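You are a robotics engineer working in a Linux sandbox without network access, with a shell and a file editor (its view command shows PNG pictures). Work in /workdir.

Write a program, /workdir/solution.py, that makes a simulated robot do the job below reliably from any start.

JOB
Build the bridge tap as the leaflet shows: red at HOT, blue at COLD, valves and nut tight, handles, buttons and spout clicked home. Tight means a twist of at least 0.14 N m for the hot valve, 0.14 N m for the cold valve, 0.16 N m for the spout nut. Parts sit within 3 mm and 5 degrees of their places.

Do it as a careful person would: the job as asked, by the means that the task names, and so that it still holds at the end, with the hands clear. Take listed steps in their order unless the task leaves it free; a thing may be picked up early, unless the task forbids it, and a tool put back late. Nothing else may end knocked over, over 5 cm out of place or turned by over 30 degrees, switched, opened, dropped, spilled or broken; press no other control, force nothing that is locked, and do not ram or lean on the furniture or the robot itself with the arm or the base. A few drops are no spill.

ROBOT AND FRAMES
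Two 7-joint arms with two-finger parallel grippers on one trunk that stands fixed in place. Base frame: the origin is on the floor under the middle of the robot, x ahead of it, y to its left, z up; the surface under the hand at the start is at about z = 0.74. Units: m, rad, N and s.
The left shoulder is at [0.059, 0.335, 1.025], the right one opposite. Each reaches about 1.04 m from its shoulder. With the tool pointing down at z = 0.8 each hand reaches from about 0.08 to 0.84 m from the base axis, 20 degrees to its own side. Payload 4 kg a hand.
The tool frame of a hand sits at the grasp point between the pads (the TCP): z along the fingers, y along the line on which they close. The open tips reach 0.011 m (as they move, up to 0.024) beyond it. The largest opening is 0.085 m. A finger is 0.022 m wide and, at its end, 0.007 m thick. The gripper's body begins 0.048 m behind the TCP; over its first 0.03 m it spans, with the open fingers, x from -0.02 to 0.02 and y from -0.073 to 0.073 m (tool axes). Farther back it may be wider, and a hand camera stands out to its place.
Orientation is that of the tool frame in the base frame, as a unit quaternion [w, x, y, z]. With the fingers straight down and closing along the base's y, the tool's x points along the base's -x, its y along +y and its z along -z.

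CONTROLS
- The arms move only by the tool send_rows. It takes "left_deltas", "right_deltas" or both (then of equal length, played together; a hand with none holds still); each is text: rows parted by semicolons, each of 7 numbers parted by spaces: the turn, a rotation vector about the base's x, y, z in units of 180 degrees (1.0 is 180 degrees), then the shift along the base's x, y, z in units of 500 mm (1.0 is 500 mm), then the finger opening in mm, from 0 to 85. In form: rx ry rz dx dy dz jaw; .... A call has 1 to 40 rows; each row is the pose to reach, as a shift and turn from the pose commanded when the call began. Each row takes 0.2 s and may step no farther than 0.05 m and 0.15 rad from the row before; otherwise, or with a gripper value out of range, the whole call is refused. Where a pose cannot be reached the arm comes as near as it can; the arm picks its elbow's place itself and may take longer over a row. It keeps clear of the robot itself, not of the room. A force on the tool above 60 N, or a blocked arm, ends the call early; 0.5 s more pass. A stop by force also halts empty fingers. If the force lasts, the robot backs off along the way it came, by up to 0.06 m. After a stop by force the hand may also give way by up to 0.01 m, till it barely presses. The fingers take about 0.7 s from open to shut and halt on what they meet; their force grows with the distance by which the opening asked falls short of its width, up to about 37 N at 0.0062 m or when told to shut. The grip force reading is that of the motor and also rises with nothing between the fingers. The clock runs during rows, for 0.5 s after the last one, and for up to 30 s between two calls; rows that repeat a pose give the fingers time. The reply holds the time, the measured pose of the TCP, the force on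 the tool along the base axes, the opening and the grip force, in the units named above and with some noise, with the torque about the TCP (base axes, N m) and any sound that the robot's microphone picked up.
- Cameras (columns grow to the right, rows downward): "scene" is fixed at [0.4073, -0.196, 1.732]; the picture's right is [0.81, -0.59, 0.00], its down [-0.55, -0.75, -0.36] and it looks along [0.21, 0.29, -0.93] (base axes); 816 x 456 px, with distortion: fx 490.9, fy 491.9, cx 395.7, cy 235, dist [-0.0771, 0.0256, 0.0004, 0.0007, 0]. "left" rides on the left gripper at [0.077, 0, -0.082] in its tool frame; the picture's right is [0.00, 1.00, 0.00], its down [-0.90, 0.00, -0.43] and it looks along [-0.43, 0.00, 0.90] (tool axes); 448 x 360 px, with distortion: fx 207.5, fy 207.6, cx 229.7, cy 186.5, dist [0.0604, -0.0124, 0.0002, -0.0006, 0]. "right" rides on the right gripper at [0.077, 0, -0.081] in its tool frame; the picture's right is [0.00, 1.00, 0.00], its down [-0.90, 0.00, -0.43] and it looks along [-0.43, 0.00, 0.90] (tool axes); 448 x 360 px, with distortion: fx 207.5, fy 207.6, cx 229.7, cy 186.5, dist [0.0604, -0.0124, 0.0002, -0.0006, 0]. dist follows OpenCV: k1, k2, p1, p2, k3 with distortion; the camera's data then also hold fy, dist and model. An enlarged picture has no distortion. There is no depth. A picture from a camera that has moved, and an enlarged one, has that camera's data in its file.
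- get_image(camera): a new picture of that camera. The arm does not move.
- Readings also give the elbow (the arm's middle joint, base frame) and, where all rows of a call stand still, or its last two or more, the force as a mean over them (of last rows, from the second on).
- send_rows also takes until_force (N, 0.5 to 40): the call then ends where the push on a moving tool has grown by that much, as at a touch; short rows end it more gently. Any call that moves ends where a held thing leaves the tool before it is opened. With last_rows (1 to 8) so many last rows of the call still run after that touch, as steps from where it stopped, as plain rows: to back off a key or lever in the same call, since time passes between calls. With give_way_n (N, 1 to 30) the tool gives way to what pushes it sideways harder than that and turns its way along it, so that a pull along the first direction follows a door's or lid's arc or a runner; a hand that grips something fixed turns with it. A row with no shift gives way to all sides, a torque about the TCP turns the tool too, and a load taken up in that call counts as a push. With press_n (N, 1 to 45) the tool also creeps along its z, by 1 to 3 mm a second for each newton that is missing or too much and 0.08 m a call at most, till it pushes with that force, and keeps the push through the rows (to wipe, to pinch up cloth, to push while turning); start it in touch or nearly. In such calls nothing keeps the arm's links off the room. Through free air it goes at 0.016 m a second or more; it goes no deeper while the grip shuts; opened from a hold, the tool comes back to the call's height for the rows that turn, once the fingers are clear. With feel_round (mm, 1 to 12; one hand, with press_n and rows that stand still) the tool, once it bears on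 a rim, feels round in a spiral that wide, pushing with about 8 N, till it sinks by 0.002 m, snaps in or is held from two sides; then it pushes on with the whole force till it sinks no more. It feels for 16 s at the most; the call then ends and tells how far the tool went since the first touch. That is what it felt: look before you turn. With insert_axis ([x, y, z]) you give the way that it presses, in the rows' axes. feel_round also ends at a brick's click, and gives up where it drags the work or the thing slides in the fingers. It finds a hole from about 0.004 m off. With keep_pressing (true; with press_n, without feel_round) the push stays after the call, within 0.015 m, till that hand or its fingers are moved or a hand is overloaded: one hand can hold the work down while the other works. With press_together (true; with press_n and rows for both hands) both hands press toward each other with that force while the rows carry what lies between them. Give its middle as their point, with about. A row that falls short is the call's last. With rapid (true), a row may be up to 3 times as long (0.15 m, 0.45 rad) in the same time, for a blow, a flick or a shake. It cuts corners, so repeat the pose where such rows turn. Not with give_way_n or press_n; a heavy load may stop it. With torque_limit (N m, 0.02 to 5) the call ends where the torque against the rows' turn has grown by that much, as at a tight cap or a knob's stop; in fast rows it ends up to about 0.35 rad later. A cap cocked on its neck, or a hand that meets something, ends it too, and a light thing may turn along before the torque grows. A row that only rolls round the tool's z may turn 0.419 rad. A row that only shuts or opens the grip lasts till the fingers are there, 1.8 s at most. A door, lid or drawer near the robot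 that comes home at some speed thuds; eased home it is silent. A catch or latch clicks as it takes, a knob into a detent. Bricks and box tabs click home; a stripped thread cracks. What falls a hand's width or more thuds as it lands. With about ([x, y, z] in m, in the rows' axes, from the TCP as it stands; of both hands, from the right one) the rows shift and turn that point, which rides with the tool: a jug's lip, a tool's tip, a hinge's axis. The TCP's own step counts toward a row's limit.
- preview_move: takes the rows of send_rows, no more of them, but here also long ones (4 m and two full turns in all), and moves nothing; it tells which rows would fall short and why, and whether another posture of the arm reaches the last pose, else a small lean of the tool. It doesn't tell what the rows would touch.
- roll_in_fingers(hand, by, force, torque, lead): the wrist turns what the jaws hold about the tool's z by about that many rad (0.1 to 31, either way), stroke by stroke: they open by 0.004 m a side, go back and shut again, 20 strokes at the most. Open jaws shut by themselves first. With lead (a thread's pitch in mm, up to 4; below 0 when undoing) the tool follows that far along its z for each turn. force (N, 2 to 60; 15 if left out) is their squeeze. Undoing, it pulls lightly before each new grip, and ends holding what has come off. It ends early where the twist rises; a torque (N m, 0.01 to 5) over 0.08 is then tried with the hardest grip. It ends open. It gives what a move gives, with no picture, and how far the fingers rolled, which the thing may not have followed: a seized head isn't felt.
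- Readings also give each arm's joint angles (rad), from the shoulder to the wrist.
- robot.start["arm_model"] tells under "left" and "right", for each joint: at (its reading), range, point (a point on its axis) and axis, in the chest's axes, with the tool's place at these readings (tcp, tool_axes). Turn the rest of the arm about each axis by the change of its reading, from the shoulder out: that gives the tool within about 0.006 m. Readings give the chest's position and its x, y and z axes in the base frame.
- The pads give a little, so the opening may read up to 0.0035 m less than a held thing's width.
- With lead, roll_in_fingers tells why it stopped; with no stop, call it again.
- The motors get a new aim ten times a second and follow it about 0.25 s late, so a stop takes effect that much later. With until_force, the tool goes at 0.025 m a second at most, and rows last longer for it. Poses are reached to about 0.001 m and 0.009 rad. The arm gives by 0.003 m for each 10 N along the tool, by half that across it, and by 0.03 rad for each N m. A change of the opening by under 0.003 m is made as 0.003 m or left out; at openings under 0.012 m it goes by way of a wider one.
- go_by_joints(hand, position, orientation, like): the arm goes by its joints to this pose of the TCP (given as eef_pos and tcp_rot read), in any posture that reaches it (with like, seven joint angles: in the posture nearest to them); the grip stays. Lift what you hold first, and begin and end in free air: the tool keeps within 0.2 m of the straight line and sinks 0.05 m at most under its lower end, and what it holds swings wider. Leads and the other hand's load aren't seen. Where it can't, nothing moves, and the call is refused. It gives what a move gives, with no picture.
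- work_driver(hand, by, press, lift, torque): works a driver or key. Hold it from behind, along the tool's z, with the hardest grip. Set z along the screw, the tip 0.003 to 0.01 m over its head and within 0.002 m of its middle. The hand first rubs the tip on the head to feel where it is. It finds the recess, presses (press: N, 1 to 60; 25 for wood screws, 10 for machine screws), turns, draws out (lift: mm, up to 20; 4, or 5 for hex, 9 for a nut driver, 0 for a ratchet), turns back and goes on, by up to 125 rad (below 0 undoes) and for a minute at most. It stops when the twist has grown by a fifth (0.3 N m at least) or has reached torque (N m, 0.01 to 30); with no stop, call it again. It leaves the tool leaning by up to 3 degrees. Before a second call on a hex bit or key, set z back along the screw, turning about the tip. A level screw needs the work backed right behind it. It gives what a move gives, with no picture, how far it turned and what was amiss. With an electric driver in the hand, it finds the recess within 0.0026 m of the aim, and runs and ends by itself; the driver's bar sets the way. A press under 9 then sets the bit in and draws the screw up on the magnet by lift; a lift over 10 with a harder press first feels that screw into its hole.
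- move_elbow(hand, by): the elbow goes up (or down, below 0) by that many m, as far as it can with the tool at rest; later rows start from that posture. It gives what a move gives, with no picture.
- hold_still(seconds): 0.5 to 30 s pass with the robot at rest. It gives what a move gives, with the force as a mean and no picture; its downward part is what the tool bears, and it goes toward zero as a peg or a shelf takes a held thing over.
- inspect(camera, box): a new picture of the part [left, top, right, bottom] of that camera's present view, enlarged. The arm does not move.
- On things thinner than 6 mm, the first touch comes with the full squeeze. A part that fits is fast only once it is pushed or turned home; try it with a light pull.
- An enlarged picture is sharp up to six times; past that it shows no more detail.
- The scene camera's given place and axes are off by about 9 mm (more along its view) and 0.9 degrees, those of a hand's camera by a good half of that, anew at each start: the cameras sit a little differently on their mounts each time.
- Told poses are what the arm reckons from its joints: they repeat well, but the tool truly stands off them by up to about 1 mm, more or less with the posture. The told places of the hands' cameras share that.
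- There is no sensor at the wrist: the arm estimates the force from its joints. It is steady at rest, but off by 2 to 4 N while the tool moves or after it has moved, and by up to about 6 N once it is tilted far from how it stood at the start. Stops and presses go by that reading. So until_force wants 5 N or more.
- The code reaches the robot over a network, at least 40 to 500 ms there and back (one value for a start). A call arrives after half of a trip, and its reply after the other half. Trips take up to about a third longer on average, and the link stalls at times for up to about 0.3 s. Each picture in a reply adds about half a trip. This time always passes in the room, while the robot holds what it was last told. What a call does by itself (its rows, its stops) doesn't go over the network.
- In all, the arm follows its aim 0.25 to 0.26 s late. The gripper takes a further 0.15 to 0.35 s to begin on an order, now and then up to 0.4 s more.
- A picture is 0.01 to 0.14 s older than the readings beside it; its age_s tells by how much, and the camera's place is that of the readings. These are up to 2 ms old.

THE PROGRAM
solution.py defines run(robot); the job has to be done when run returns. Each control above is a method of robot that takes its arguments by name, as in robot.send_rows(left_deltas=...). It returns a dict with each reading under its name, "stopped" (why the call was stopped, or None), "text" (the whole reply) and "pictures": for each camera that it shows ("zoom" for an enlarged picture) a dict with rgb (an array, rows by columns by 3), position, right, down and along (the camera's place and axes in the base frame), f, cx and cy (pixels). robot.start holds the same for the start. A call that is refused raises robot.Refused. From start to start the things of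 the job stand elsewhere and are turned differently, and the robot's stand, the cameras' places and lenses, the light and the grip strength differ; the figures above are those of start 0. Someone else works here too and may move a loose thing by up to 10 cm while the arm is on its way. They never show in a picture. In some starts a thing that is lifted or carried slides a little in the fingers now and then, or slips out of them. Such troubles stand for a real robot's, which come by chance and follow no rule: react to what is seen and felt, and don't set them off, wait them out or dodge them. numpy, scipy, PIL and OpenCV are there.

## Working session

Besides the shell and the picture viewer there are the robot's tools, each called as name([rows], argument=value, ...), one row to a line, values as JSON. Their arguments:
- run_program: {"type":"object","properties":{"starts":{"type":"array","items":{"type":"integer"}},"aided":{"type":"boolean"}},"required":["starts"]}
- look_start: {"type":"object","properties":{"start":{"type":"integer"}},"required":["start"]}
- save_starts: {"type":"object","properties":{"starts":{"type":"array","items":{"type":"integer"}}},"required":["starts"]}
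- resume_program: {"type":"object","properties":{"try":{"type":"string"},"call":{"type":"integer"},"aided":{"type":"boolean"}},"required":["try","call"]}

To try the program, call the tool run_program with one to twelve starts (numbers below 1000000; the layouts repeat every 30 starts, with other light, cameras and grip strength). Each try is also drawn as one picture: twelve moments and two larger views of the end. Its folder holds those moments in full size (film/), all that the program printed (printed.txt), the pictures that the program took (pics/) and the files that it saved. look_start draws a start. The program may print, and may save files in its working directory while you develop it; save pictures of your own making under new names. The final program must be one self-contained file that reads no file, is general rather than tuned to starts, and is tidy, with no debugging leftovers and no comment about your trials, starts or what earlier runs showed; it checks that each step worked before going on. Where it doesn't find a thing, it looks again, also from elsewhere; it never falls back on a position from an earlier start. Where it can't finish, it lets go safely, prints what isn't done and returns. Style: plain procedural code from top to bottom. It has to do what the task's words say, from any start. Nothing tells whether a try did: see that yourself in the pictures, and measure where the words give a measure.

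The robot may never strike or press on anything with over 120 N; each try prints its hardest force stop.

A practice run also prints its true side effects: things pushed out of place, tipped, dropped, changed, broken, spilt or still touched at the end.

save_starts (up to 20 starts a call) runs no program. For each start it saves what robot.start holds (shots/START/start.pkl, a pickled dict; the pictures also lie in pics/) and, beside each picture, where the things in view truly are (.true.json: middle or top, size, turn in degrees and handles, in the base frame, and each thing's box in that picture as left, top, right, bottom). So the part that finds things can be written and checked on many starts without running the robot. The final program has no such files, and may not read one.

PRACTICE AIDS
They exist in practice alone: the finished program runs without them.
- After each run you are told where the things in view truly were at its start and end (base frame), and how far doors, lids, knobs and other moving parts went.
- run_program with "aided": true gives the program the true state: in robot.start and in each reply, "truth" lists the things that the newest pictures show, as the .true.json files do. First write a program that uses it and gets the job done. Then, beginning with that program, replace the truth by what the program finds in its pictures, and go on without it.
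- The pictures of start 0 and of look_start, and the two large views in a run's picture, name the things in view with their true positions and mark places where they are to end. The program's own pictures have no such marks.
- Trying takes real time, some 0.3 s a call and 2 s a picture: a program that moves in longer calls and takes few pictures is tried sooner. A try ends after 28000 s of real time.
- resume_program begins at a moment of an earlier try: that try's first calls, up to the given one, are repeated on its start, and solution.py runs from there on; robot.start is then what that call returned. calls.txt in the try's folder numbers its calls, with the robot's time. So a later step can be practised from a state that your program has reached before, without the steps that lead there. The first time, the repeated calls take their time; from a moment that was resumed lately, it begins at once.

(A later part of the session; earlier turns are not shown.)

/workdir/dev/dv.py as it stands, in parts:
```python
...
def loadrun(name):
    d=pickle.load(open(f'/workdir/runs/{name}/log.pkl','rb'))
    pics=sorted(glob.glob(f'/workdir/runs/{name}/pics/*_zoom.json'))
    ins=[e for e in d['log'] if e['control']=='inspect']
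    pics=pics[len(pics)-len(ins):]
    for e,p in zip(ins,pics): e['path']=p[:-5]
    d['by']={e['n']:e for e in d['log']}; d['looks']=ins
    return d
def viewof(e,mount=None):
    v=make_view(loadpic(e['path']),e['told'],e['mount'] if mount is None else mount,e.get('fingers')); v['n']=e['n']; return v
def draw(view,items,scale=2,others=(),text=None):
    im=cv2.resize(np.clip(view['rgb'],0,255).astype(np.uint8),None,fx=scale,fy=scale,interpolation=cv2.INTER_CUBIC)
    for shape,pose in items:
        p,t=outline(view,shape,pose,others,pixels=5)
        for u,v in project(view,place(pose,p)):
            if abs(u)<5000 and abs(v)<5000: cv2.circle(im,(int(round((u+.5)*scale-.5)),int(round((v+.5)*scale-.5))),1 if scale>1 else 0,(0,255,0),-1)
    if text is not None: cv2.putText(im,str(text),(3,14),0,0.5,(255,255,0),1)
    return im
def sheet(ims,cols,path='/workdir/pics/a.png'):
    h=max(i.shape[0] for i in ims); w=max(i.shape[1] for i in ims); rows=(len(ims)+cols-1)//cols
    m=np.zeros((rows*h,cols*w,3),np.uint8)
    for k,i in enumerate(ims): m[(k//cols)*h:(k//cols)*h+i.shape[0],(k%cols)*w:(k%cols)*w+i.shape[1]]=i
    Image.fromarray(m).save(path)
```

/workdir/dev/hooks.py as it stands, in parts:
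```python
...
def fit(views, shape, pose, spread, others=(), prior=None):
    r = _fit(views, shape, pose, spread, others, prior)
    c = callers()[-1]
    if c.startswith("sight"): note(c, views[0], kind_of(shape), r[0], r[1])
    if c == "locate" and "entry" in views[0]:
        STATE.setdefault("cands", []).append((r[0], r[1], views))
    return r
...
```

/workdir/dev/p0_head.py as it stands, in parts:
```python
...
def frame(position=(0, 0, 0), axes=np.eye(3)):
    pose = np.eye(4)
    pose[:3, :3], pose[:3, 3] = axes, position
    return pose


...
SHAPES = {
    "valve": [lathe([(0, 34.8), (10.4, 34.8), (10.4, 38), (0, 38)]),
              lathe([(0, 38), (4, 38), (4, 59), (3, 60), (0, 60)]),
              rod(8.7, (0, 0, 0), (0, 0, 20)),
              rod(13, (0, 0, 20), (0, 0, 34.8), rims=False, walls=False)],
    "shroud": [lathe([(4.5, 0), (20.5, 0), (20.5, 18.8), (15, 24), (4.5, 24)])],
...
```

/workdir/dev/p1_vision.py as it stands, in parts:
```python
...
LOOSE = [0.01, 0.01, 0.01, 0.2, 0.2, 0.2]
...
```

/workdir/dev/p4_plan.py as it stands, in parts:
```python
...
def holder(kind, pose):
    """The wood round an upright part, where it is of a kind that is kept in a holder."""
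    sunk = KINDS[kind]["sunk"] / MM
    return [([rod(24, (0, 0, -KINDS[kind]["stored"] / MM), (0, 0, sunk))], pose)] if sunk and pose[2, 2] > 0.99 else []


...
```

```bash
cd /workdir; cat dev/p5_survey.py dev/p6_steps.py
```

```text
# ---------------------------------------------------------------- finding things

# Where the hands look, in turn, until all is found: the middles of patches of the table within their reach.
PATCHES = [(0.69, 0.18), (0.69, -0.18), (0.56, -0.3), (0.56, 0.3), (0.55, 0), (0.78, 0), (0.72, 0.36), (0.72, -0.36)]


def overlook(point):
    """Bring the nearer hand high over a point; gives the hand and four views of the patch round it."""
    distance = np.linalg.norm((point - STATE[nearest_hand(point)]["shoulder"])[:2])
    hand = come_over(point, 0.33, lean=np.interp(distance, [0.45, 0.8], [0.25, 0.65]), above=0.1)
    return hand, [look(hand, point + [x, y, 0], 0.125) for x in (-0.085, 0.085) for y in (-0.1, 0.1)]


def hints(views, shape, rests, count):
    """The likeliest poses of a shape in several views, with their scores."""
    found = [best_of(view, shape, [pose], 0.004) for view in views for _, pose in scan(view, shape, rests)[:count]]
    return sorted(found, key=first, reverse=True)


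def find_tap(level, heights):
    """Find the body by its middle, its turn by its columns, and its sides by its labels."""
    shape = built_tap()
    for x, y in [(0.66, 0)] + PATCHES:
        hand, views = overlook(np.array([x, y, level + 0.05]))
        for _, pose in hints(views, built_at(None)[0], [frame((0, 0, level))], 2)[:4]:
            view = look(hand, place(pose, BOSS_TOP), 0.13)
            poses = [p for height in heights for p in spun(shifted(pose, height * UP), np.arange(0, np.pi, 0.035))]
            quality, pose = measure(view, shape, poses, 0.02)
            if quality > GOOD_FIT and read_labels(view, frame(pose[:3, 3], turn(bearing(pose[:3, 0]) * UP))):
                return True
    return False


def colour_of(view, kind, pose):
    if kind in COLOURED:
        return "red" if redness(view, place(pose, circle(0.008, middle_of(SHAPES[kind])[2], 24))) > 0.05 else "blue"
    return None


def suits(part, kind, colour):
    return part["kind"] == kind and (kind not in COLOURED or part["side"] == colour)


def stored_pose(kind):
    return frame((0, 0, STATE["tap"][2, 3] + KINDS[kind]["stored"]))


def identify(view, point):
    """The quality, kind and pose of the upright part that best explains what a view shows at a point."""
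    results = []
    for kind, rest in ((kind, stored_pose(kind)) for kind in KINDS):
        shape = SHAPES[kind][:2]
        middle = place(rest, middle_of(shape))
        pose = shifted(rest, on_plane(view, project(view, point), middle[2]) - middle)
        quality, pose = measure(view, shape, [pose], 0.016, holder(kind, pose))
        results.append((quality, kind, pose))
    return max(results, key=first)


def find_turn(kind, pose, others=()):
    """Go and look at a cross or a spout whose axis is known; gives the quality and its whole pose."""
    reach = np.linalg.norm(SKINS[kind][:, :2], axis=1).max()
    centre = place(pose, SKINS[kind].mean(0) * UP)
    hand = come_over(centre, 0.13 + 1.6 * reach, lean=0.2 + 5 * reach)
    view = look(hand, centre, 1.1 * reach + 0.012)
    return measure(view, SHAPES[kind], spun(pose, np.arange(0, SYMMETRY[kind], 0.04)), 0.01, others)


def survey(point):
    """Note every part still unaccounted for that stands upright in a patch."""
    hand, views = overlook(point)
    wanted = [part for part in STATE["parts"] if part["pose"] is None]
    found = [(score, place(pose, middle_of(SHAPES[kind]))) for kind in {part["kind"] for part in wanted}
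             for score, pose in hints(views, SHAPES[kind][:2], [stored_pose(kind)], 3)]
    examined = [place(part["pose"], middle_of(SHAPES[part["kind"]])) for part in STATE["parts"] if part["pose"] is not None]
    sightings = []
    for score, middle in sorted(found, key=first, reverse=True):
        beside_tap = np.any(np.abs(local(STATE["tap"], middle)[:2]) > (0.06, 0.125))
        if score > 0.36 and beside_tap and all(np.linalg.norm((middle - other)[:2]) > 0.024 for other in examined):
            examined.append(middle)
            view = look(hand, middle, 0.04)
            quality, kind, pose = identify(view, middle)
            sightings.append((quality, kind, colour_of(view, kind, pose), pose))
    for quality, kind, colour, pose in sorted(sightings, key=first, reverse=True):
        takers = [part for part in wanted if part["pose"] is None and suits(part, kind, colour)]
        taken = any(part["pose"] is not None and np.linalg.norm(part["pose"][:2, 3] - pose[:2, 3]) < 0.02 for part in STATE["parts"])
        if quality > GOOD_FIT and takers and not taken:
            takers[0]["pose"] = pose
            STATE["fixtures"] += [place(at, skin(wood)) for wood, at in holder(kind, pose)]
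    for part in wanted:
        if part["pose"] is not None and part["kind"] in SYMMETRY:
            quality, pose = find_turn(part["kind"], part["pose"], holder(part["kind"], part["pose"]))
            part["pose"] = pose if quality > 0.4 else None


def find_parts():
    for x, y in PATCHES:
        if any(part["pose"] is None for part in STATE["parts"]):
            survey(np.array([x, y, STATE["tap"][2, 3] + 0.02]))


# ---------------------------------------------------------------- finding what has been moved or has fallen

def scene_view():
    """The fixed camera's picture, without distortion."""
    rows, columns = STATE["robot"].start["pictures"]["scene"]["rgb"].shape[:2]
    picture = act("inspect", camera="scene", box=[0, 0, columns, rows])["pictures"]["zoom"]
    return make_view(picture, camera_pose(picture), np.zeros(6), None)


def changes():
    """The points on the table where the fixed camera sees something other than it did at first."""
    for hand in HANDS:
        park(hand)
        unwind(hand)
    view = scene_view()
    change = np.linalg.norm(cv2.GaussianBlur(view["image"] - STATE["first view"]["image"], (0, 0), 1), axis=-1)
    mask = cv2.morphologyEx(np.uint8(change > 0.5 + 3 * np.median(change)), cv2.MORPH_CLOSE, np.ones((5, 5)))
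    _, _, statistics, pixels = cv2.connectedComponentsWithStats(mask)
    points = [on_plane(view, pixel, STATE["tap"][2, 3] + 0.01) for pixel in pixels[1:][statistics[1:, cv2.CC_STAT_AREA] > 15]]
    return [point for point in points if 0.35 < point[0] < 0.9 and abs(point[1]) < 0.55]


def ways_to_lie(kind):
    """Turns of a part that sample all the ways in which it may come to lie."""
    if kind == "spout":
        return [turn(a * UP) @ turn([side, 0, 0]) for side in (-np.pi / 2, 0, np.pi / 2) for a in np.arange(0, 6.28, 0.08)]
    spins = np.arange(0, SYMMETRY[kind], 0.27) if kind in SYMMETRY else [0]
    return [turn(a * UP) @ turn([0, tilt, 0]) @ turn(spin * UP) for tilt in np.linspace(0, np.pi, 13) for spin in spins
            for a in np.linspace(0, 2 * np.pi, int(1 + 32 * np.sin(tilt)), endpoint=False)]


def centre_of(kind, pose):
    return place(pose, CENTRES[kind])


def likely_poses(view, kind, point, reach):
    """The poses, in any way of lying and at any height that there is near a point, that best explain a view."""
    shape, points = SHAPES[kind], obstacles()
    near = points[np.linalg.norm((points - point)[:, :2], axis=1) < reach + 0.02, 2] - STATE["tap"][2, 3]
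    levels = STATE["tap"][2, 3] + np.arange(-0.01, near[near < 0.12].max(initial=0) + 0.01, 0.016)
    size = SIZES[kind] * view["f"] / local(view["camera"], point)[2]
    coarse, medium = shrunk(view, min(24 / size, 1)), shrunk(view, min(50 / size, 1))
    found = []
    for axes, level in itertools.product(ways_to_lie(kind), levels):
        centre = axes @ CENTRES[kind]
        height = level + centre[2] - (SKINS[kind] @ axes[2]).min()
        pose = frame(on_plane(view, project(view, point), height) - centre, axes)
        found.append(best_of(coarse, shape, [pose], reach, others=holder(kind, pose)))
    found = [fit([medium], shape, pose, LOOSE, holder(kind, pose))[:2] for _, pose in sorted(found, key=first)[-40:]]
    return sorted(found, key=first, reverse=True)


def accounted_for(kind, pose):
    """Whether the body or another part is known to be where this one seems to be."""
    shapes = [built_at(side) for side in STATE["sites"]]
    shapes += [(SHAPES[part["kind"]], part["pose"]) for part in STATE["parts"] if part["pose"] is not None]
    marks = [place(pose, middle_of(SHAPES[kind])), pose[:3, 3]]
    return any(np.linalg.norm((place(at, middle_of(shape)) - mark) * [1, 1, 0.7]) < 0.004 for shape, at in shapes for mark in marks)


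def locate(part, point):
    """Look from two sides for a part that lies near a point in any way; gives its pose or None."""
    kind, reach = part["kind"], 0.02 + 0.5 * SIZES[part["kind"]]
    distance, radius = 0.19 + SIZES[kind], SIZES[kind] + reach + 0.005
    views = [look(come_over(point, distance, lean=0.1), point, radius)]
    poses = [pose for quality, pose in likely_poses(views[0], kind, point, reach)
             if quality > 0.4 and not accounted_for(kind, pose) and suits(part, kind, colour_of(views[0], kind, pose))]
    if not poses:
        return None
    point = centre_of(kind, poses[0])
    views.append(look(come_over(point, distance, lean=0.8, aside=0.4 * np.sign(point[1])), point, radius))
    others, found = [(built_tap(), STATE["tap"])], []
    for pose in poses[:12]:
        pose = fit([shrunk(view, 0.5) for view in views], SHAPES[kind], pose, LOOSE, others + holder(kind, pose))[1]
        found.append(fit(views, SHAPES[kind], pose, LOOSE, others + holder(kind, pose))[:2])
    quality, pose = max(found, key=first)
    return pose if quality > GOOD_FIT and not accounted_for(kind, pose) else None


def places_to_look(part):
    """Where a missing part may be: where it was last, where the table has changed, and all over the table."""
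    last = part["last"]
    yield last
    for point in sorted(changes(), key=lambda point: np.linalg.norm((point - last)[:2]))[:12]:
        yield point
    for x, y in [last[:2]] + PATCHES:
        survey(np.array([x, y, STATE["tap"][2, 3] + 0.02]))
        if part["pose"] is not None:
            yield centre_of(part["kind"], part["pose"])


def find_again(part):
    for point in places_to_look(part):
        if part["pose"] is None:
            part["pose"] = locate(part, point)
        if part["pose"] is not None:
            return True
    return False


# ---------------------------------------------------------------- taking and setting in

def holding(hand, kind):
    low, high = KINDS[kind]["width"]
    return low < reading(hand, "grip_width") < high


def small_turns(kind, reach):
    return np.arange(-reach, reach + 0.01, 0.04) if kind in SYMMETRY else [0]


def middle_seen(kind):
    """The point of a part to look at from the fingers."""
    return np.array([0, 0, KINDS[kind]["floor"] + 0.004])


def close_look(hand, part):
    """Measure a loose part from near by; tells whether it is there."""
    kind, pose = part["kind"], part["pose"]
    view = look(hand, place(pose, middle_seen(kind)), 0.045)
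    quality, pose = measure(view, SHAPES[kind], spun(pose, small_turns(kind, 0.2)), 0.015, holder(kind, pose))
    if quality > GOOD_FIT:
        part["pose"] = pose
    return quality > GOOD_FIT


def lose(part, point):
    """Note that a part has to be looked for, starting at a point."""
    part.update(pose=None, last=point)


def below(point, part):
    """Where a part that falls from a point comes down."""
    points = obstacles(part)
    under = points[(np.linalg.norm((points - point)[:, :2], axis=1) < 0.012) & (points[:, 2] < point[2]), 2]
    return np.append(point[:2], under.max(initial=STATE["tap"][2, 3]) + 0.01)


def close_on(hand, part, grip):
    """From its standoff, bring the open hand round a part and shut it; tells whether it holds the part."""
    pose, away = part["pose"] @ grip, standoff(part["kind"], grip)
    if go_exactly(hand, backed(pose, away - 0.012), pose):
        nudge(hand, opening=0)
    part["held"] = np.linalg.inv(tool_pose(hand)) @ part["pose"]
    part["held"][1, 3] = 0
    if holding(hand, part["kind"]) and STATE[hand]["opening"] == 0:
        return True
    part["missed"].append(pose)
    let_go(hand, part)
    return False


def approach(hand, part, grip):
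    use(hand)
    travel(hand, within_reach(hand, backed(part["pose"] @ grip, standoff(part["kind"], grip))), open_width(part["kind"]))


def sight_site(hand, part, carried):
    """Measure where the part's site stands, as this hand sees it past the part; tells whether it shows."""
    shape, pose = built_at(part["side"])
    view = look(hand, place(pose, middle_of(shape)), 0.04)
    others = [(SHAPES[part["kind"]], carried)]
    quality, found, _ = fit([view], shape, best_of(view, shape, [pose], 0.012, others=others)[1], LEVEL, others)
    if quality > 0.4:
        STATE["tap"] = shifted(STATE["tap"], found[:3, 3] - pose[:3, 3])
    return quality > 0.4


def sight_held(hand, part):
    """Measure how the part sits in the fingers; tells whether it is still there."""
    kind = part["kind"]
    if not holding(hand, kind):
        return False
    view = look(hand, place(tool_pose(hand) @ part["held"], middle_seen(kind)), 0.036)
    tool = view["fingers"][0]
    expected = tool @ part["held"]
    pose = best_of(view, SHAPES[kind], spun(expected, small_turns(kind, 0.16)), 0.008, level=False)[1]
    quality, pose, _ = fit([view], SHAPES[kind], pose, [0.002, 0.002, 0.002, 0.1, 0.1, 0.1], prior=expected)
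    if quality > GOOD_FIT:
        part["held"] = np.linalg.inv(tool) @ pose
    return quality > GOOD_FIT


def hover_pose(part, spin, height):
    return spun(shifted(on_tap(part, "entry"), height * UP), [spin])[0] @ np.linalg.inv(part["held"])


def foot_height(hand, part):
    return (tool_pose(hand) @ part["held"])[2, 3] - STATE["tap"][2, 3]


def set_in(hand, part):
    """Carry the held part to its site and lower it until it rests there."""
    sizes = KINDS[part["kind"]]
    spin = best_delivery(hand, part, np.linalg.inv(part["held"]), obstacles(part))[1]
    near = hover_pose(part, spin, 0.025)
    aside = turn(heading(near) * UP) @ [-0.045, 0, 0] + on_tap(part, "rest")[:3, :3] @ SKINS[part["kind"]].mean(0) * [1, 1, 0]
    travel(hand, within_reach(hand, shifted(near, aside)), step=0.035, load=part)
    if not sight_held(hand, part) or not sight_site(hand, part, tool_pose(hand) @ part["held"]):
        return False
    go(hand, hover_pose(part, spin, 0.012), hover_pose(part, spin, 0.008), step=0.025)
    if not sight_held(hand, part) or not go_exactly(hand, hover_pose(part, spin, 0.003), within=0.7 * MM):
        return False
    low_enough = min(sizes["rest"] + 0.003, (sizes["rest"] + sizes["entry"]) / 2)
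    rows = int(6 + (sizes["entry"] - sizes["rest"]) / 0.003)
    press(hand, 8, rows)
    if foot_height(hand, part) > low_enough:
        nudge(hand, rows=5, press_n=10, insert_axis=[0, 0, -1], feel_round=3)
        press(hand, 8, rows)
    return foot_height(hand, part) < low_enough


def let_go(hand, part):
    """Open the fingers and draw them back along the tool's axis."""
    unload(hand)
    nudge(hand, opening=open_width(part["kind"]))
    go(hand, backed(STATE[hand]["aim"], standoff(part["kind"], np.linalg.inv(part["held"]))), step=0.025)


def put_down(hand, part, pose):
    """Lower the held part to a pose until it bears there, and let go of it."""
    height = KINDS[part["kind"]]["sunk"] + 0.01
    travel(hand, within_reach(hand, shifted(pose @ np.linalg.inv(part["held"]), height * UP)), step=0.03, load=part)
    press(hand, 6, int(6 + height / 0.003))
    let_go(hand, part)
    lose(part, centre_of(part["kind"], pose))


def sight_placed(part, height):
    """Look at a part on the tap; tells whether it stands upright at its site at that height, and notes its pose."""
    kind, expected = part["kind"], on_tap(part, height)
    centre = centre_of(kind, expected)
    for aside, lean in ((0, 0.05 + 3 * SIZES[kind]), (0.5, 0.6)):
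        hand = come_over(centre, 0.14 + SIZES[kind], aside=aside * np.sign(centre[1]), lean=lean)
        view = look(hand, centre, 0.8 * SIZES[kind] + 0.022)
        quality, pose = measure(view, SHAPES[kind], spun(expected, small_turns(kind, 0.4)), 0.008, [built_at(part["side"])])
        if quality > GOOD_FIT and abs(pose[2, 3] - expected[2, 3]) < 0.003 and pose[2, 2] > np.cos(0.07):
            part["pose"] = pose
            STATE["tap"] = shifted(STATE["tap"], (pose[:3, 3] - expected[:3, 3]) * [1, 1, 0])
            return True
    lose(part, centre)
    return False


def bring(part):
    """Take a part and set it in at its site. Where that fails, it is left to be looked for again."""
    kind, plan = part["kind"], plan_grasp(part)
    if plan is None:
        return lose(part, centre_of(kind, part["pose"]))
    hand, grip = plan
    approach(hand, part, grip)
    if not close_look(hand, part) or not close_on(hand, part, grip):
        return lose(part, centre_of(kind, part["pose"]))
    for _ in range(3):
        unload(hand)
        go(hand, shifted(STATE[hand]["aim"], (KINDS[kind]["sunk"] + 0.01) * UP), step=0.015)
        if holding(hand, kind) and set_in(hand, part):
            let_go(hand, part)
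            part["pose"] = on_tap(part, "rest")
            return sight_placed(part, "rest")
        if not holding(hand, kind):
            return lose(part, below(centre_of(kind, tool_pose(hand) @ part["held"]), part))
    put_down(hand, part, part["pose"])
    find_tap(STATE["tap"][2, 3], [0])
```

```bash
cd /workdir; cat dev/p7_fast.py dev/p8_run.py dev/hooks.py dev/dv.py dev/ed.py dev/build.sh
```

```text
# ---------------------------------------------------------------- making fast

STROKE = 4 * np.pi / 3
PITCH = 1.5 * MM
TIGHT = 0.3
PUSHES = (15, 25, 35, 45)
SQUARE = np.radians(2)


def screw_home(part):
    """Turn a part that rests on its thread clockwise, stroke by stroke; tells whether it came tight."""
    kind, pose = part["kind"], part["pose"]
    hand, opening = nearest_hand(pose[:3, 3]), KINDS[kind]["width"][1] + 0.009
    start = frame(pose[:3, 3]) @ grip_frame(kind, outward(hand, pose[:3, 3]) + STROKE / 2)
    use(hand)
    travel(hand, backed(start, standoff(kind, grip_frame(kind, 0))), opening)
    thread, lead = KINDS[kind]["rest"] - KINDS[kind]["seat"], PITCH * STROKE / (2 * np.pi)
    for sunk in np.arange(0, thread + 2 * lead, lead):
        if not go_exactly(hand, shifted(start, -min(sunk, thread) * UP)):
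            return False
        # The first stroke presses lightly, so that the thread takes.
        sink = lead + 0.002 * (sunk == 0)
        steps = np.arange(12) / 11
        if send(hand, [(-STROKE * t * UP, -sink * t * UP, 0) for t in steps], torque_limit=1.3 * TIGHT)["stopped"]:
            break
        send(hand, [(STROKE * t * UP, (sink - lead) * t * UP, opening) for t in steps])
    for _ in range(3):
        reply = act("roll_in_fingers", hand=hand, by=7, force=20, torque=TIGHT, lead=PITCH / MM)
        STATE[hand].update(aim=tool_pose(hand), opening=float(reading(hand, "grip_width")))
        if reply["stopped"]:
            break
    go(hand, shifted(STATE[hand]["aim"], 0.04 * UP), step=0.02)
    return "twist" in str(reply["stopped"])


def skew(part):
    """The turn that a cross or a spout on the tap still needs."""
    if part["kind"] not in SYMMETRY:
        return 0.0
    return wrap(bearing(on_tap(part, "seat")[:3, 0]) - bearing(part["pose"][:3, 0]), SYMMETRY[part["kind"]])


def push(hand):
    """Push down harder and harder, until something clicks."""
    for force in PUSHES:
        if not STATE["clicked"]:
            press(hand, force)


def set_square(part):
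    """Turn a cross or a spout on the tap in line with the body; the spout is pushed home by its collar too."""
    plan = plan_grasp(part)
    if plan is None:
        return
    hand, grip = plan
    approach(hand, part, grip)
    if close_on(hand, part, grip):
        go(hand, *(turned(part["pose"] @ grip, t * skew(part) * UP, part["pose"][:3, 3]) for t in (0.5, 1)))
        if part["kind"] == "spout":
            push(hand)
        let_go(hand, part)


def push_home(part):
    """Push on a part's top with shut fingertips."""
    top = place(part["pose"], middle_of(SHAPES[part["kind"]]))
    hand = nearest_hand(top)
    use(hand)
    pose = frame(top + (fingertip(0) + 0.003) * UP, pointing(outward(hand, top)))
    travel(hand, backed(pose, 0.02), 0)
    if go_exactly(hand, pose):
        push(hand)
    unload(hand)
    go(hand, backed(pose, 0.03), step=0.02)


def make_fast(part):
    """Do the next thing that a part resting at its site needs; tells whether it is then home."""
    kind = part["kind"]
    if kind in ("shroud", "ring"):
        return True
    if kind in ("valve", "nut"):
        tight = screw_home(part)
        return sight_placed(part, "seat") and tight
    if kind == "spout" or abs(skew(part)) > SQUARE:
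        set_square(part)
    else:
        push_home(part)
    return sight_placed(part, "seat") and STATE["clicked"] and abs(skew(part)) < 2.2 * SQUARE


# ---------------------------------------------------------------- the job

def at_site(part):
    """Whether a part stands upright on its own site, at least as low as it sinks by itself."""
    shift = part["pose"][:3, 3] - on_tap(part, "rest")[:3, 3]
    return np.linalg.norm(shift[:2]) < 0.004 and -0.01 < shift[2] < 0.003 and part["pose"][2, 2] > np.cos(0.07)


def fit_part(part):
    """Bring one part to its place and make it fast; tells whether that worked."""
    STATE["clicked"] = False
    for _ in range(10):
        if part["pose"] is None and not find_again(part):
            return False
        if not at_site(part):
            bring(part)
        elif make_fast(part):
            return True
    return False


def begin(robot):
    STATE.clear()
    STATE.update(robot=robot, readings=dict(robot.start), busy=None, clicked=False, fixtures=[],
                 tap=frame((0, 0, TABLE)), sites={"red": (0, SPAN, 0), "blue": (0, -SPAN, 0), None: (0, 0, 0)},
                 parts=[{"kind": kind, "side": side, "pose": None, "fitted": False, "missed": []} for kind, side in LEAFLET])
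    for hand in HANDS:
        STATE[hand] = describe_hand(robot.start, hand)


def build():
    for hand in HANDS:
        unwind(hand)
    STATE["first view"] = scene_view()
    if not any(find_tap(TABLE + 0.01, np.arange(-0.02, 0.021, 0.01)) and calibrate() for _ in range(3)):
        print("The tap's body was not found.")
        return
    find_parts()
    for part in STATE["parts"]:
        part.setdefault("last", STATE["tap"][:3, 3])
        part["fitted"] = fit_part(part)
        if not part["fitted"]:
            return


def run(robot):
    begin(robot)
    build()
    for hand in HANDS:
        park(hand)
    for part in STATE["parts"]:
        if not part["fitted"]:
            print("Not done:", {"red": "hot ", "blue": "cold ", None: ""}[part["side"]] + part["kind"])


# ================================================================ DEV ONLY
import pickle, time, traceback
np.set_printoptions(suppress=True, linewidth=200, precision=4)
LOG = []
TRUTH = {}
_act, _look, _fit, _measure, _identify, _press, _fit_part, _run, _locate, _changes, _plan, _lose, _screw = act, look, fit, measure, identify, press, fit_part, run, locate, changes, plan_grasp, lose, screw_home
def callers(skip=2):
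    return [f.name for f in traceback.extract_stack()[:-skip] if f.filename == __file__ or "solution" in f.filename]
def now():
    return "#%d %.0fs" % (STATE.get("calls", 0), STATE["readings"].get("clock", 0))
def act(control, **arguments):
    reply = _act(control, **arguments)
    STATE["calls"] = STATE.get("calls", 0) + 1
    seen = {}
    truth = reply.get("truth", None) if control == "inspect" else None
    for t in truth or []:
        seen.setdefault(t["name"], []).append(t)
    TRUTH.update(seen)
    extra = {k: v for k, v in reply.items() if k in ("stopped", "heard", "fingers rolled") and v is not None}
    if extra and control not in ("inspect", "get_image"):
        print("   !", now(), [c for c in callers() if c not in ("send", "nudge", "go")][-2:], str(extra).replace("; the commanded pose is now the measured one", "")[:170])
    LOG.append(dict(n=STATE["calls"], control=control, arguments=arguments, truth=truth, tag=callers(),
                    reply={k: v for k, v in reply.items() if k not in ("pictures", "truth", "text")},
                    aims={h: STATE[h]["aim"].copy() for h in HANDS}))
    return reply
def look(hand, point, radius):
    view = _look(hand, point, radius)
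    LOG[-1].update(hand=hand, point=np.array(point), mount=np.array(STATE[hand]["mount"]), fingers=view["fingers"], told=view["told"],
                   tap=STATE["tap"].copy(), fits=[], parts=[dict(p) for p in STATE["parts"]])
    view["n"], view["entry"] = STATE["calls"], LOG[-1]
    return view
def kind_of(shape):
    return next((k for k, s in SHAPES.items() if s[0] is shape[0]), "site")
def say(pose):
    return "%s tilt %.0f>%.0f yaw %.1f" % ((pose[:3, 3] * 1e3).round(1), np.degrees(np.arccos(np.clip(pose[2, 2], -1, 1))), np.degrees(bearing(pose[:3, 2])) * (abs(pose[2, 2]) < 0.9998), np.degrees(bearing(pose[:3, 0])))
def note(tag, view, kind, quality, pose):
    view["entry"]["fits"].append((tag, kind, quality, pose))
    print("  %-12s %s %-6s q %.2f" % (tag, now(), kind, quality), say(pose), nearest_true(kind, pose))
NAMES = {"shroud": "valve shroud", "ring": "bearing ring", "nut": "spout nut", "spout": "swivel spout", "site": "tap body", "boss": "tap body"}
def nearest_true(kind, pose):
    ts = [t for n, l in TRUTH.items() for t in l if n == NAMES.get(kind) or (kind not in NAMES and n.endswith(kind))]
    if not ts: return ""
    t = min(ts, key=lambda t: np.linalg.norm(np.array(t["centre"][:2]) - pose[:2, 3]))
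    return "| %s %s y%s t%s" % (t["centre"], t["foot_top_z"][0], t["yaw"], t["tilt"])
def fit(views, shape, pose, spread, others=(), prior=None):
    r = _fit(views, shape, pose, spread, others, prior)
    c = callers()[-1]
    if c.startswith("sight"): note(c, views[0], kind_of(shape), r[0], r[1])
    if c == "locate" and "entry" in views[0]:
        STATE.setdefault("cands", []).append((r[0], r[1], views))
    return r
def measure(view, shape, poses, reach, others=()):
    r = _measure(view, shape, poses, reach, others)
    c = callers()[-1]
    if c != "identify": note(c, view, kind_of(shape), *r)
    return r
def identify(view, point):
    r = _identify(view, point)
    note("identify", view, r[1], r[0], r[2])
    return r
def locate(part, point):
    STATE["cands"] = []; t = time.process_time()
    r = _locate(part, point)
    c = sorted(STATE.pop("cands"), key=first, reverse=True)
    print("  LOCATE", now(), part["kind"], point.round(3), "found" if r is not None else "none", "cpu %.0f" % (time.process_time() - t), [("%.2f" % q, int(np.degrees(np.arccos(np.clip(p[2, 2], -1, 1))))) for q, p, _ in c[:8]])
    if c:
        c[0][2][0]["entry"]["fits"].append(("located", part["kind"], *c[0][:2]))
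        note("located", c[0][2][1], part["kind"], *c[0][:2])
    return r
def changes():
    r = _changes(); print("  CHANGES", now(), [p[:2].round(3).tolist() for p in r]); return r
def plan_grasp(part):
    t = time.process_time(); r = _plan(part)
    print("  plan", r and (r[0], "lean %.2f cam %.2f tilt %.2f twist %.2f" % (np.arccos(np.clip(-r[1][2, 2], -1, 1)), r[1][2, 0], np.arccos(np.clip(-(part["pose"] @ r[1])[2, 2], -1, 1)), twist(r[0], part["pose"] @ r[1]))), "cpu %.1f" % (time.process_time() - t))
    return r
def lose(part, point):
    print("  LOST", now(), part["kind"], point.round(3), callers()[-1:], [float(reading(h, "grip_width")) for h in HANDS]); _lose(part, point)
def screw_home(part):
    t = STATE["readings"]["clock"]; n = len(LOG); r = _screw(part)
    print("  screwed", r, now(), "took %.0f" % (STATE["readings"]["clock"] - t), "strokes", sum("torque_limit" in e["arguments"] for e in LOG[n:])); return r
def brief(hand, tag=""):
    r = STATE["readings"]
    print(tag, now(), hand, r[hand + "_eef_pos"], "F", r[hand + "_force"], "w", r[hand + "_grip_width"])
def true(*names):
    print("      truth", [(t["name"], t["centre"], t["foot_top_z"], t["yaw"], t["tilt"]) for n in names for t in TRUTH.get(n, [])])
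def press(hand, force, rows=5):
    _press(hand, force, rows)
    held = [p for p in STATE["parts"] if "held" in p and not p["fitted"]]
    brief(hand, "  press %d foot %s" % (force, ["%.1f" % (foot_height(hand, p) / MM) for p in held[-1:] if STATE[hand]["opening"] == 0 and holding(hand, p["kind"])]))
def dump():
    pickle.dump(dict(log=LOG, state={k: v for k, v in STATE.items() if k not in ("robot", "readings", "first view")}), open("log.pkl", "wb"))
def checkpoint(name):
    pickle.dump({k: v for k, v in STATE.items() if k != "robot"}, open("state_%s.pkl" % name, "wb"))
def restore(robot, path):
    STATE.clear(); STATE.update(pickle.load(open(path, "rb"))); STATE["robot"] = robot; STATE["readings"].update(robot.start)
def fit_part(part):
    k = [p is part for p in STATE["parts"]].index(True)
    print("PART", k, part["kind"], part["side"], now()); checkpoint(k)
    return _fit_part(part)
def run(robot):
    try:
        _run(robot)
    finally:
        dump()
        print("\n" * 0 + "END", now(), "".join("+" if p["fitted"] else "-" for p in STATE["parts"]))
"""offline helpers"""
import json,pickle,sys,glob,time
from PIL import Image
for _f in sorted(glob.glob('/workdir/dev/p[0-9]_*.py')): exec(open(_f).read())
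np.set_printoptions(suppress=True,linewidth=190,precision=4)
def loadpic(path):
    d=json.load(open(path+'.json')); d['rgb']=np.array(Image.open(path+'.png').convert('RGB')); return d
def loadrun(name):
    d=pickle.load(open(f'/workdir/runs/{name}/log.pkl','rb'))
    pics=sorted(glob.glob(f'/workdir/runs/{name}/pics/*_zoom.json'))
    ins=[e for e in d['log'] if e['control']=='inspect']
    pics=pics[len(pics)-len(ins):]
    for e,p in zip(ins,pics): e['path']=p[:-5]
    d['by']={e['n']:e for e in d['log']}; d['looks']=ins
    return d
def viewof(e,mount=None):
    v=make_view(loadpic(e['path']),e['told'],e['mount'] if mount is None else mount,e.get('fingers')); v['n']=e['n']; return v
def draw(view,items,scale=2,others=(),text=None):
    im=cv2.resize(np.clip(view['rgb'],0,255).astype(np.uint8),None,fx=scale,fy=scale,interpolation=cv2.INTER_CUBIC)
    for shape,pose in items:
        p,t=outline(view,shape,pose,others,pixels=5)
        for u,v in project(view,place(pose,p)):
            if abs(u)<5000 and abs(v)<5000: cv2.circle(im,(int(round((u+.5)*scale-.5)),int(round((v+.5)*scale-.5))),1 if scale>1 else 0,(0,255,0),-1)
    if text is not None: cv2.putText(im,str(text),(3,14),0,0.5,(255,255,0),1)
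    return im
def sheet(ims,cols,path='/workdir/pics/a.png'):
    h=max(i.shape[0] for i in ims); w=max(i.shape[1] for i in ims); rows=(len(ims)+cols-1)//cols
    m=np.zeros((rows*h,cols*w,3),np.uint8)
    for k,i in enumerate(ims): m[(k//cols)*h:(k//cols)*h+i.shape[0],(k%cols)*w:(k%cols)*w+i.shape[1]]=i
    Image.fromarray(m).save(path)
def sub(path,a,b,cnt=1):
    path='/workdir/dev/'+path
    s=open(path).read(); assert a in s,(path,a); open(path,'w').write(s.replace(a,b,cnt))
def between(path,a,b,new):
    path='/workdir/dev/'+path
    s=open(path).read(); i=s.index(a); j=len(s) if b is None else s.index(b,i); open(path,'w').write(s[:i]+new+s[j:])
#!/bin/bash
# usage: build.sh [extra dev files...]
cd /workdir && cat dev/p[0-9]_*.py "$@" > solution.py && python3 -m py_compile solution.py && wc -l solution.py
```

```bash
cd /workdir; cat runs/017_start5/printed.txt | cut -c1-230 | sed -n 1,90p; ls runs/017_start5
```

```text
  find_tap     #9 18s site   q 0.77 [663.9   0.2 754. ] tilt 0>-0 yaw 0.5 | [0.665, 0.0, 0.792] 0.751 y-90.0 t0
  identify     #36 62s ring   q 0.89 [757.1 268.8 751.2] tilt 0>-0 yaw -0.0 | [0.755, 0.27, 0.755] 0.751 y-90.0 t0
  identify     #37 62s shroud q 0.95 [596.6 270.5 751.2] tilt 0>0 yaw -0.0 | [0.595, 0.27, 0.763] 0.751 y-90.0 t0
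  identify     #38 62s shroud q 0.95 [676.9 269.7 751.2] tilt 0>0 yaw 0.0 | [0.675, 0.27, 0.763] 0.751 y-90.0 t0
  identify     #39 62s button q 0.97 [716.3 179.  767.2] tilt 0>-0 yaw 0.0 | [0.715, 0.18, 0.775] 0.767 y-90.0 t0
  identify     #40 62s valve  q 0.75 [595.9 180.1 753.2] tilt 0>0 yaw 0.0 | [0.595, 0.18, 0.783] 0.753 y-90.0 t0
  identify     #41 62s valve  q 0.97 [661.1 179.5 753.2] tilt 0>0 yaw -0.0 | [0.66, 0.18, 0.783] 0.753 y-90.0 t0
  identify     #42 62s button q 0.95 [766.5 178.6 767.2] tilt 0>0 yaw -0.0 | [0.765, 0.18, 0.775] 0.767 y-90.0 t0
  identify     #49 75s nut    q 0.92 [ 569.8 -185.3  751.2] tilt 0>-0 yaw -0.0 | [0.57, -0.185, 0.759] 0.751 y-90.0 t0
  identify     #50 75s handle q 0.83 [ 595.1 -280.1  751.2] tilt 0>0 yaw -0.0 | [0.595, -0.28, 0.764] 0.751 y-90.0 t0
  identify     #51 75s spout  q 0.85 [ 820.1 -129.5  751.5] tilt 2>95 yaw 0.0 | [0.82, -0.074, 0.828] 0.748 y180.0 t2
  identify     #52 75s handle q 0.84 [ 694.9 -279.7  751.2] tilt 0>0 yaw -0.0 | [0.695, -0.28, 0.764] 0.751 y-70.0 t0
  find_turn    #54 82s handle q 0.85 [ 694.1 -280.4  751.2] tilt 0>0 yaw 21.0 | [0.695, -0.28, 0.764] 0.751 y-70.0 t0
  find_turn    #56 84s handle q 0.83 [ 594.1 -280.   751.2] tilt 0>0 yaw 0.1 | [0.595, -0.28, 0.764] 0.751 y-90.0 t0
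  find_turn    #58 87s spout  q 0.73 [ 821.  -129.3  751.5] tilt 2>95 yaw 90.0 | [0.82, -0.074, 0.828] 0.748 y180.0 t2
PART 0 valve red #58 87s
  plan ('left', 'lean 0.00 cam 0.00 tilt 0.00 twist -0.01') cpu 0.2
  close_look   #61 94s valve  q 0.81 [661.4 180.6 753.2] tilt 0>0 yaw 0.0 | [0.66, 0.18, 0.783] 0.753 y-90.0 t0
   ! #65 101s ['set_in', 'travel'] {'stopped': 'stopped in row 6 (left hand): the held thing left the tool'}
  LOST #65 101s valve [0.624 0.086 0.767] ['bring'] [0.0, 0.0852]
  LOCATE #69 108s valve [0.624 0.086 0.767] none cpu 3 [('0.46', 14), ('0.41', 83), ('0.40', 2), ('0.38', 16), ('0.37', 1), ('0.36', 82), ('0.34', 99), ('0.33', 77)]
  located      #69 108s valve  q 0.46 [616.   83.6 763. ] tilt 14>-46 yaw -40.0 | [0.631, 0.109, 0.793] 0.763 y-75.0 t0
  CHANGES #73 117s [[0.654, 0.173], [0.628, 0.101]]
  LOCATE #77 126s valve [0.628 0.101 0.761] none cpu 3 [('0.49', 83), ('0.43', 80), ('0.43', 95), ('0.38', 4), ('0.36', 84), ('0.36', 13), ('0.36', 16), ('0.32', 14)]
  located      #77 126s valve  q 0.49 [671.9  78.2 799.4] tilt 83>179 yaw 172.3 | [0.631, 0.109, 0.793] 0.763 y-75.0 t0
  LOCATE #81 135s valve [0.654 0.173 0.761] none cpu 3 [('0.29', 109), ('0.26', 109), ('0.25', 103), ('0.18', 114)]
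  located      #81 135s valve  q 0.29 [650.9 132.4 797. ] tilt 110>81 yaw -98.8 | [0.631, 0.109, 0.793] 0.763 y-75.0 t0
  identify     #92 142s valve  q 0.49 [661.2 180.5 739.4] tilt 1>-0 yaw 0.0 | [0.595, 0.18, 0.783] 0.753 y-90.0 t0
  identify     #115 162s valve  q 0.34 [605.  -59.9 753.2] tilt 0>0 yaw -0.0 | [0.631, 0.109, 0.793] 0.763 y-75.0 t0
Not done: hot valve
Not done: cold valve
Not done: cold shroud
Not done: hot shroud
Not done: ring
Not done: nut
Not done: cold handle
Not done: hot handle
Not done: cold button
Not done: hot button
Not done: spout
END #132 181s -----------
calls.txt
film
film.png
log.pkl
pics
printed.txt
solution.py
state_0.pkl
```

View /workdir/runs/017_start5/film.png

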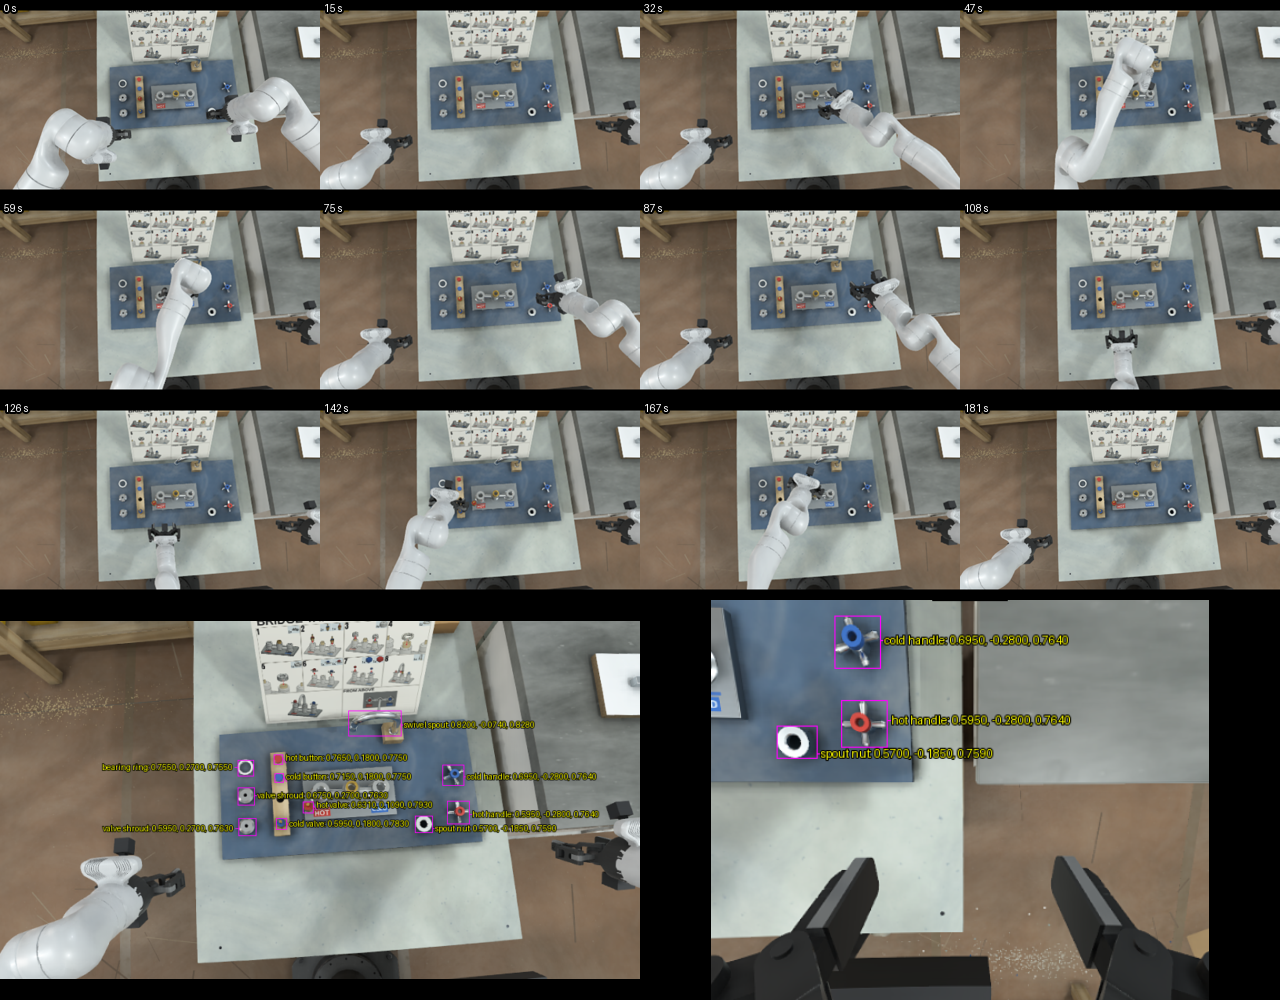

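```bash
cd /workdir; cat > dev/t9.py <<'E'
exec(open('/workdir/dev/dv.py').read())
d=loadrun('017_start5')
ims=[]
for e in d['looks']:
    if 65<e['n']<82 and 'hand' in e:
        v=viewof(e)
        true=frame((0.631,0.109,0.763))
        print(e['n'], e['point'], fit([v],SHAPES['valve'],true,LOOSE)[:1], fit([v],SHAPES['valve'],true,LOOSE,holder('valve',true))[:1])
        ims.append(draw(v,[(SHAPES['valve'],true)],scale=1,text=e['n']))
sheet(ims,3)
E
python3 dev/t9.py
```

```text
67 [0.624  0.0863 0.7672] (0.45454545454545453,) (0.45454545454545453,)
69 [0.5979 0.0814 0.748 ] (0.8679245283018868,) (0.6341463414634146,)
75 [0.6278 0.1008 0.7612] (0.5643564356435643,) (0.5643564356435643,)
77 [0.6235 0.0668 0.7543] (0.8319327731092437,) (0.8737864077669902,)
79 [0.654  0.1729 0.7612] (0.6794871794871795,) (0.7575757575757576,)
81 [0.6695 0.1968 0.8069] (0.8709677419354839,) (0.8125,)
```

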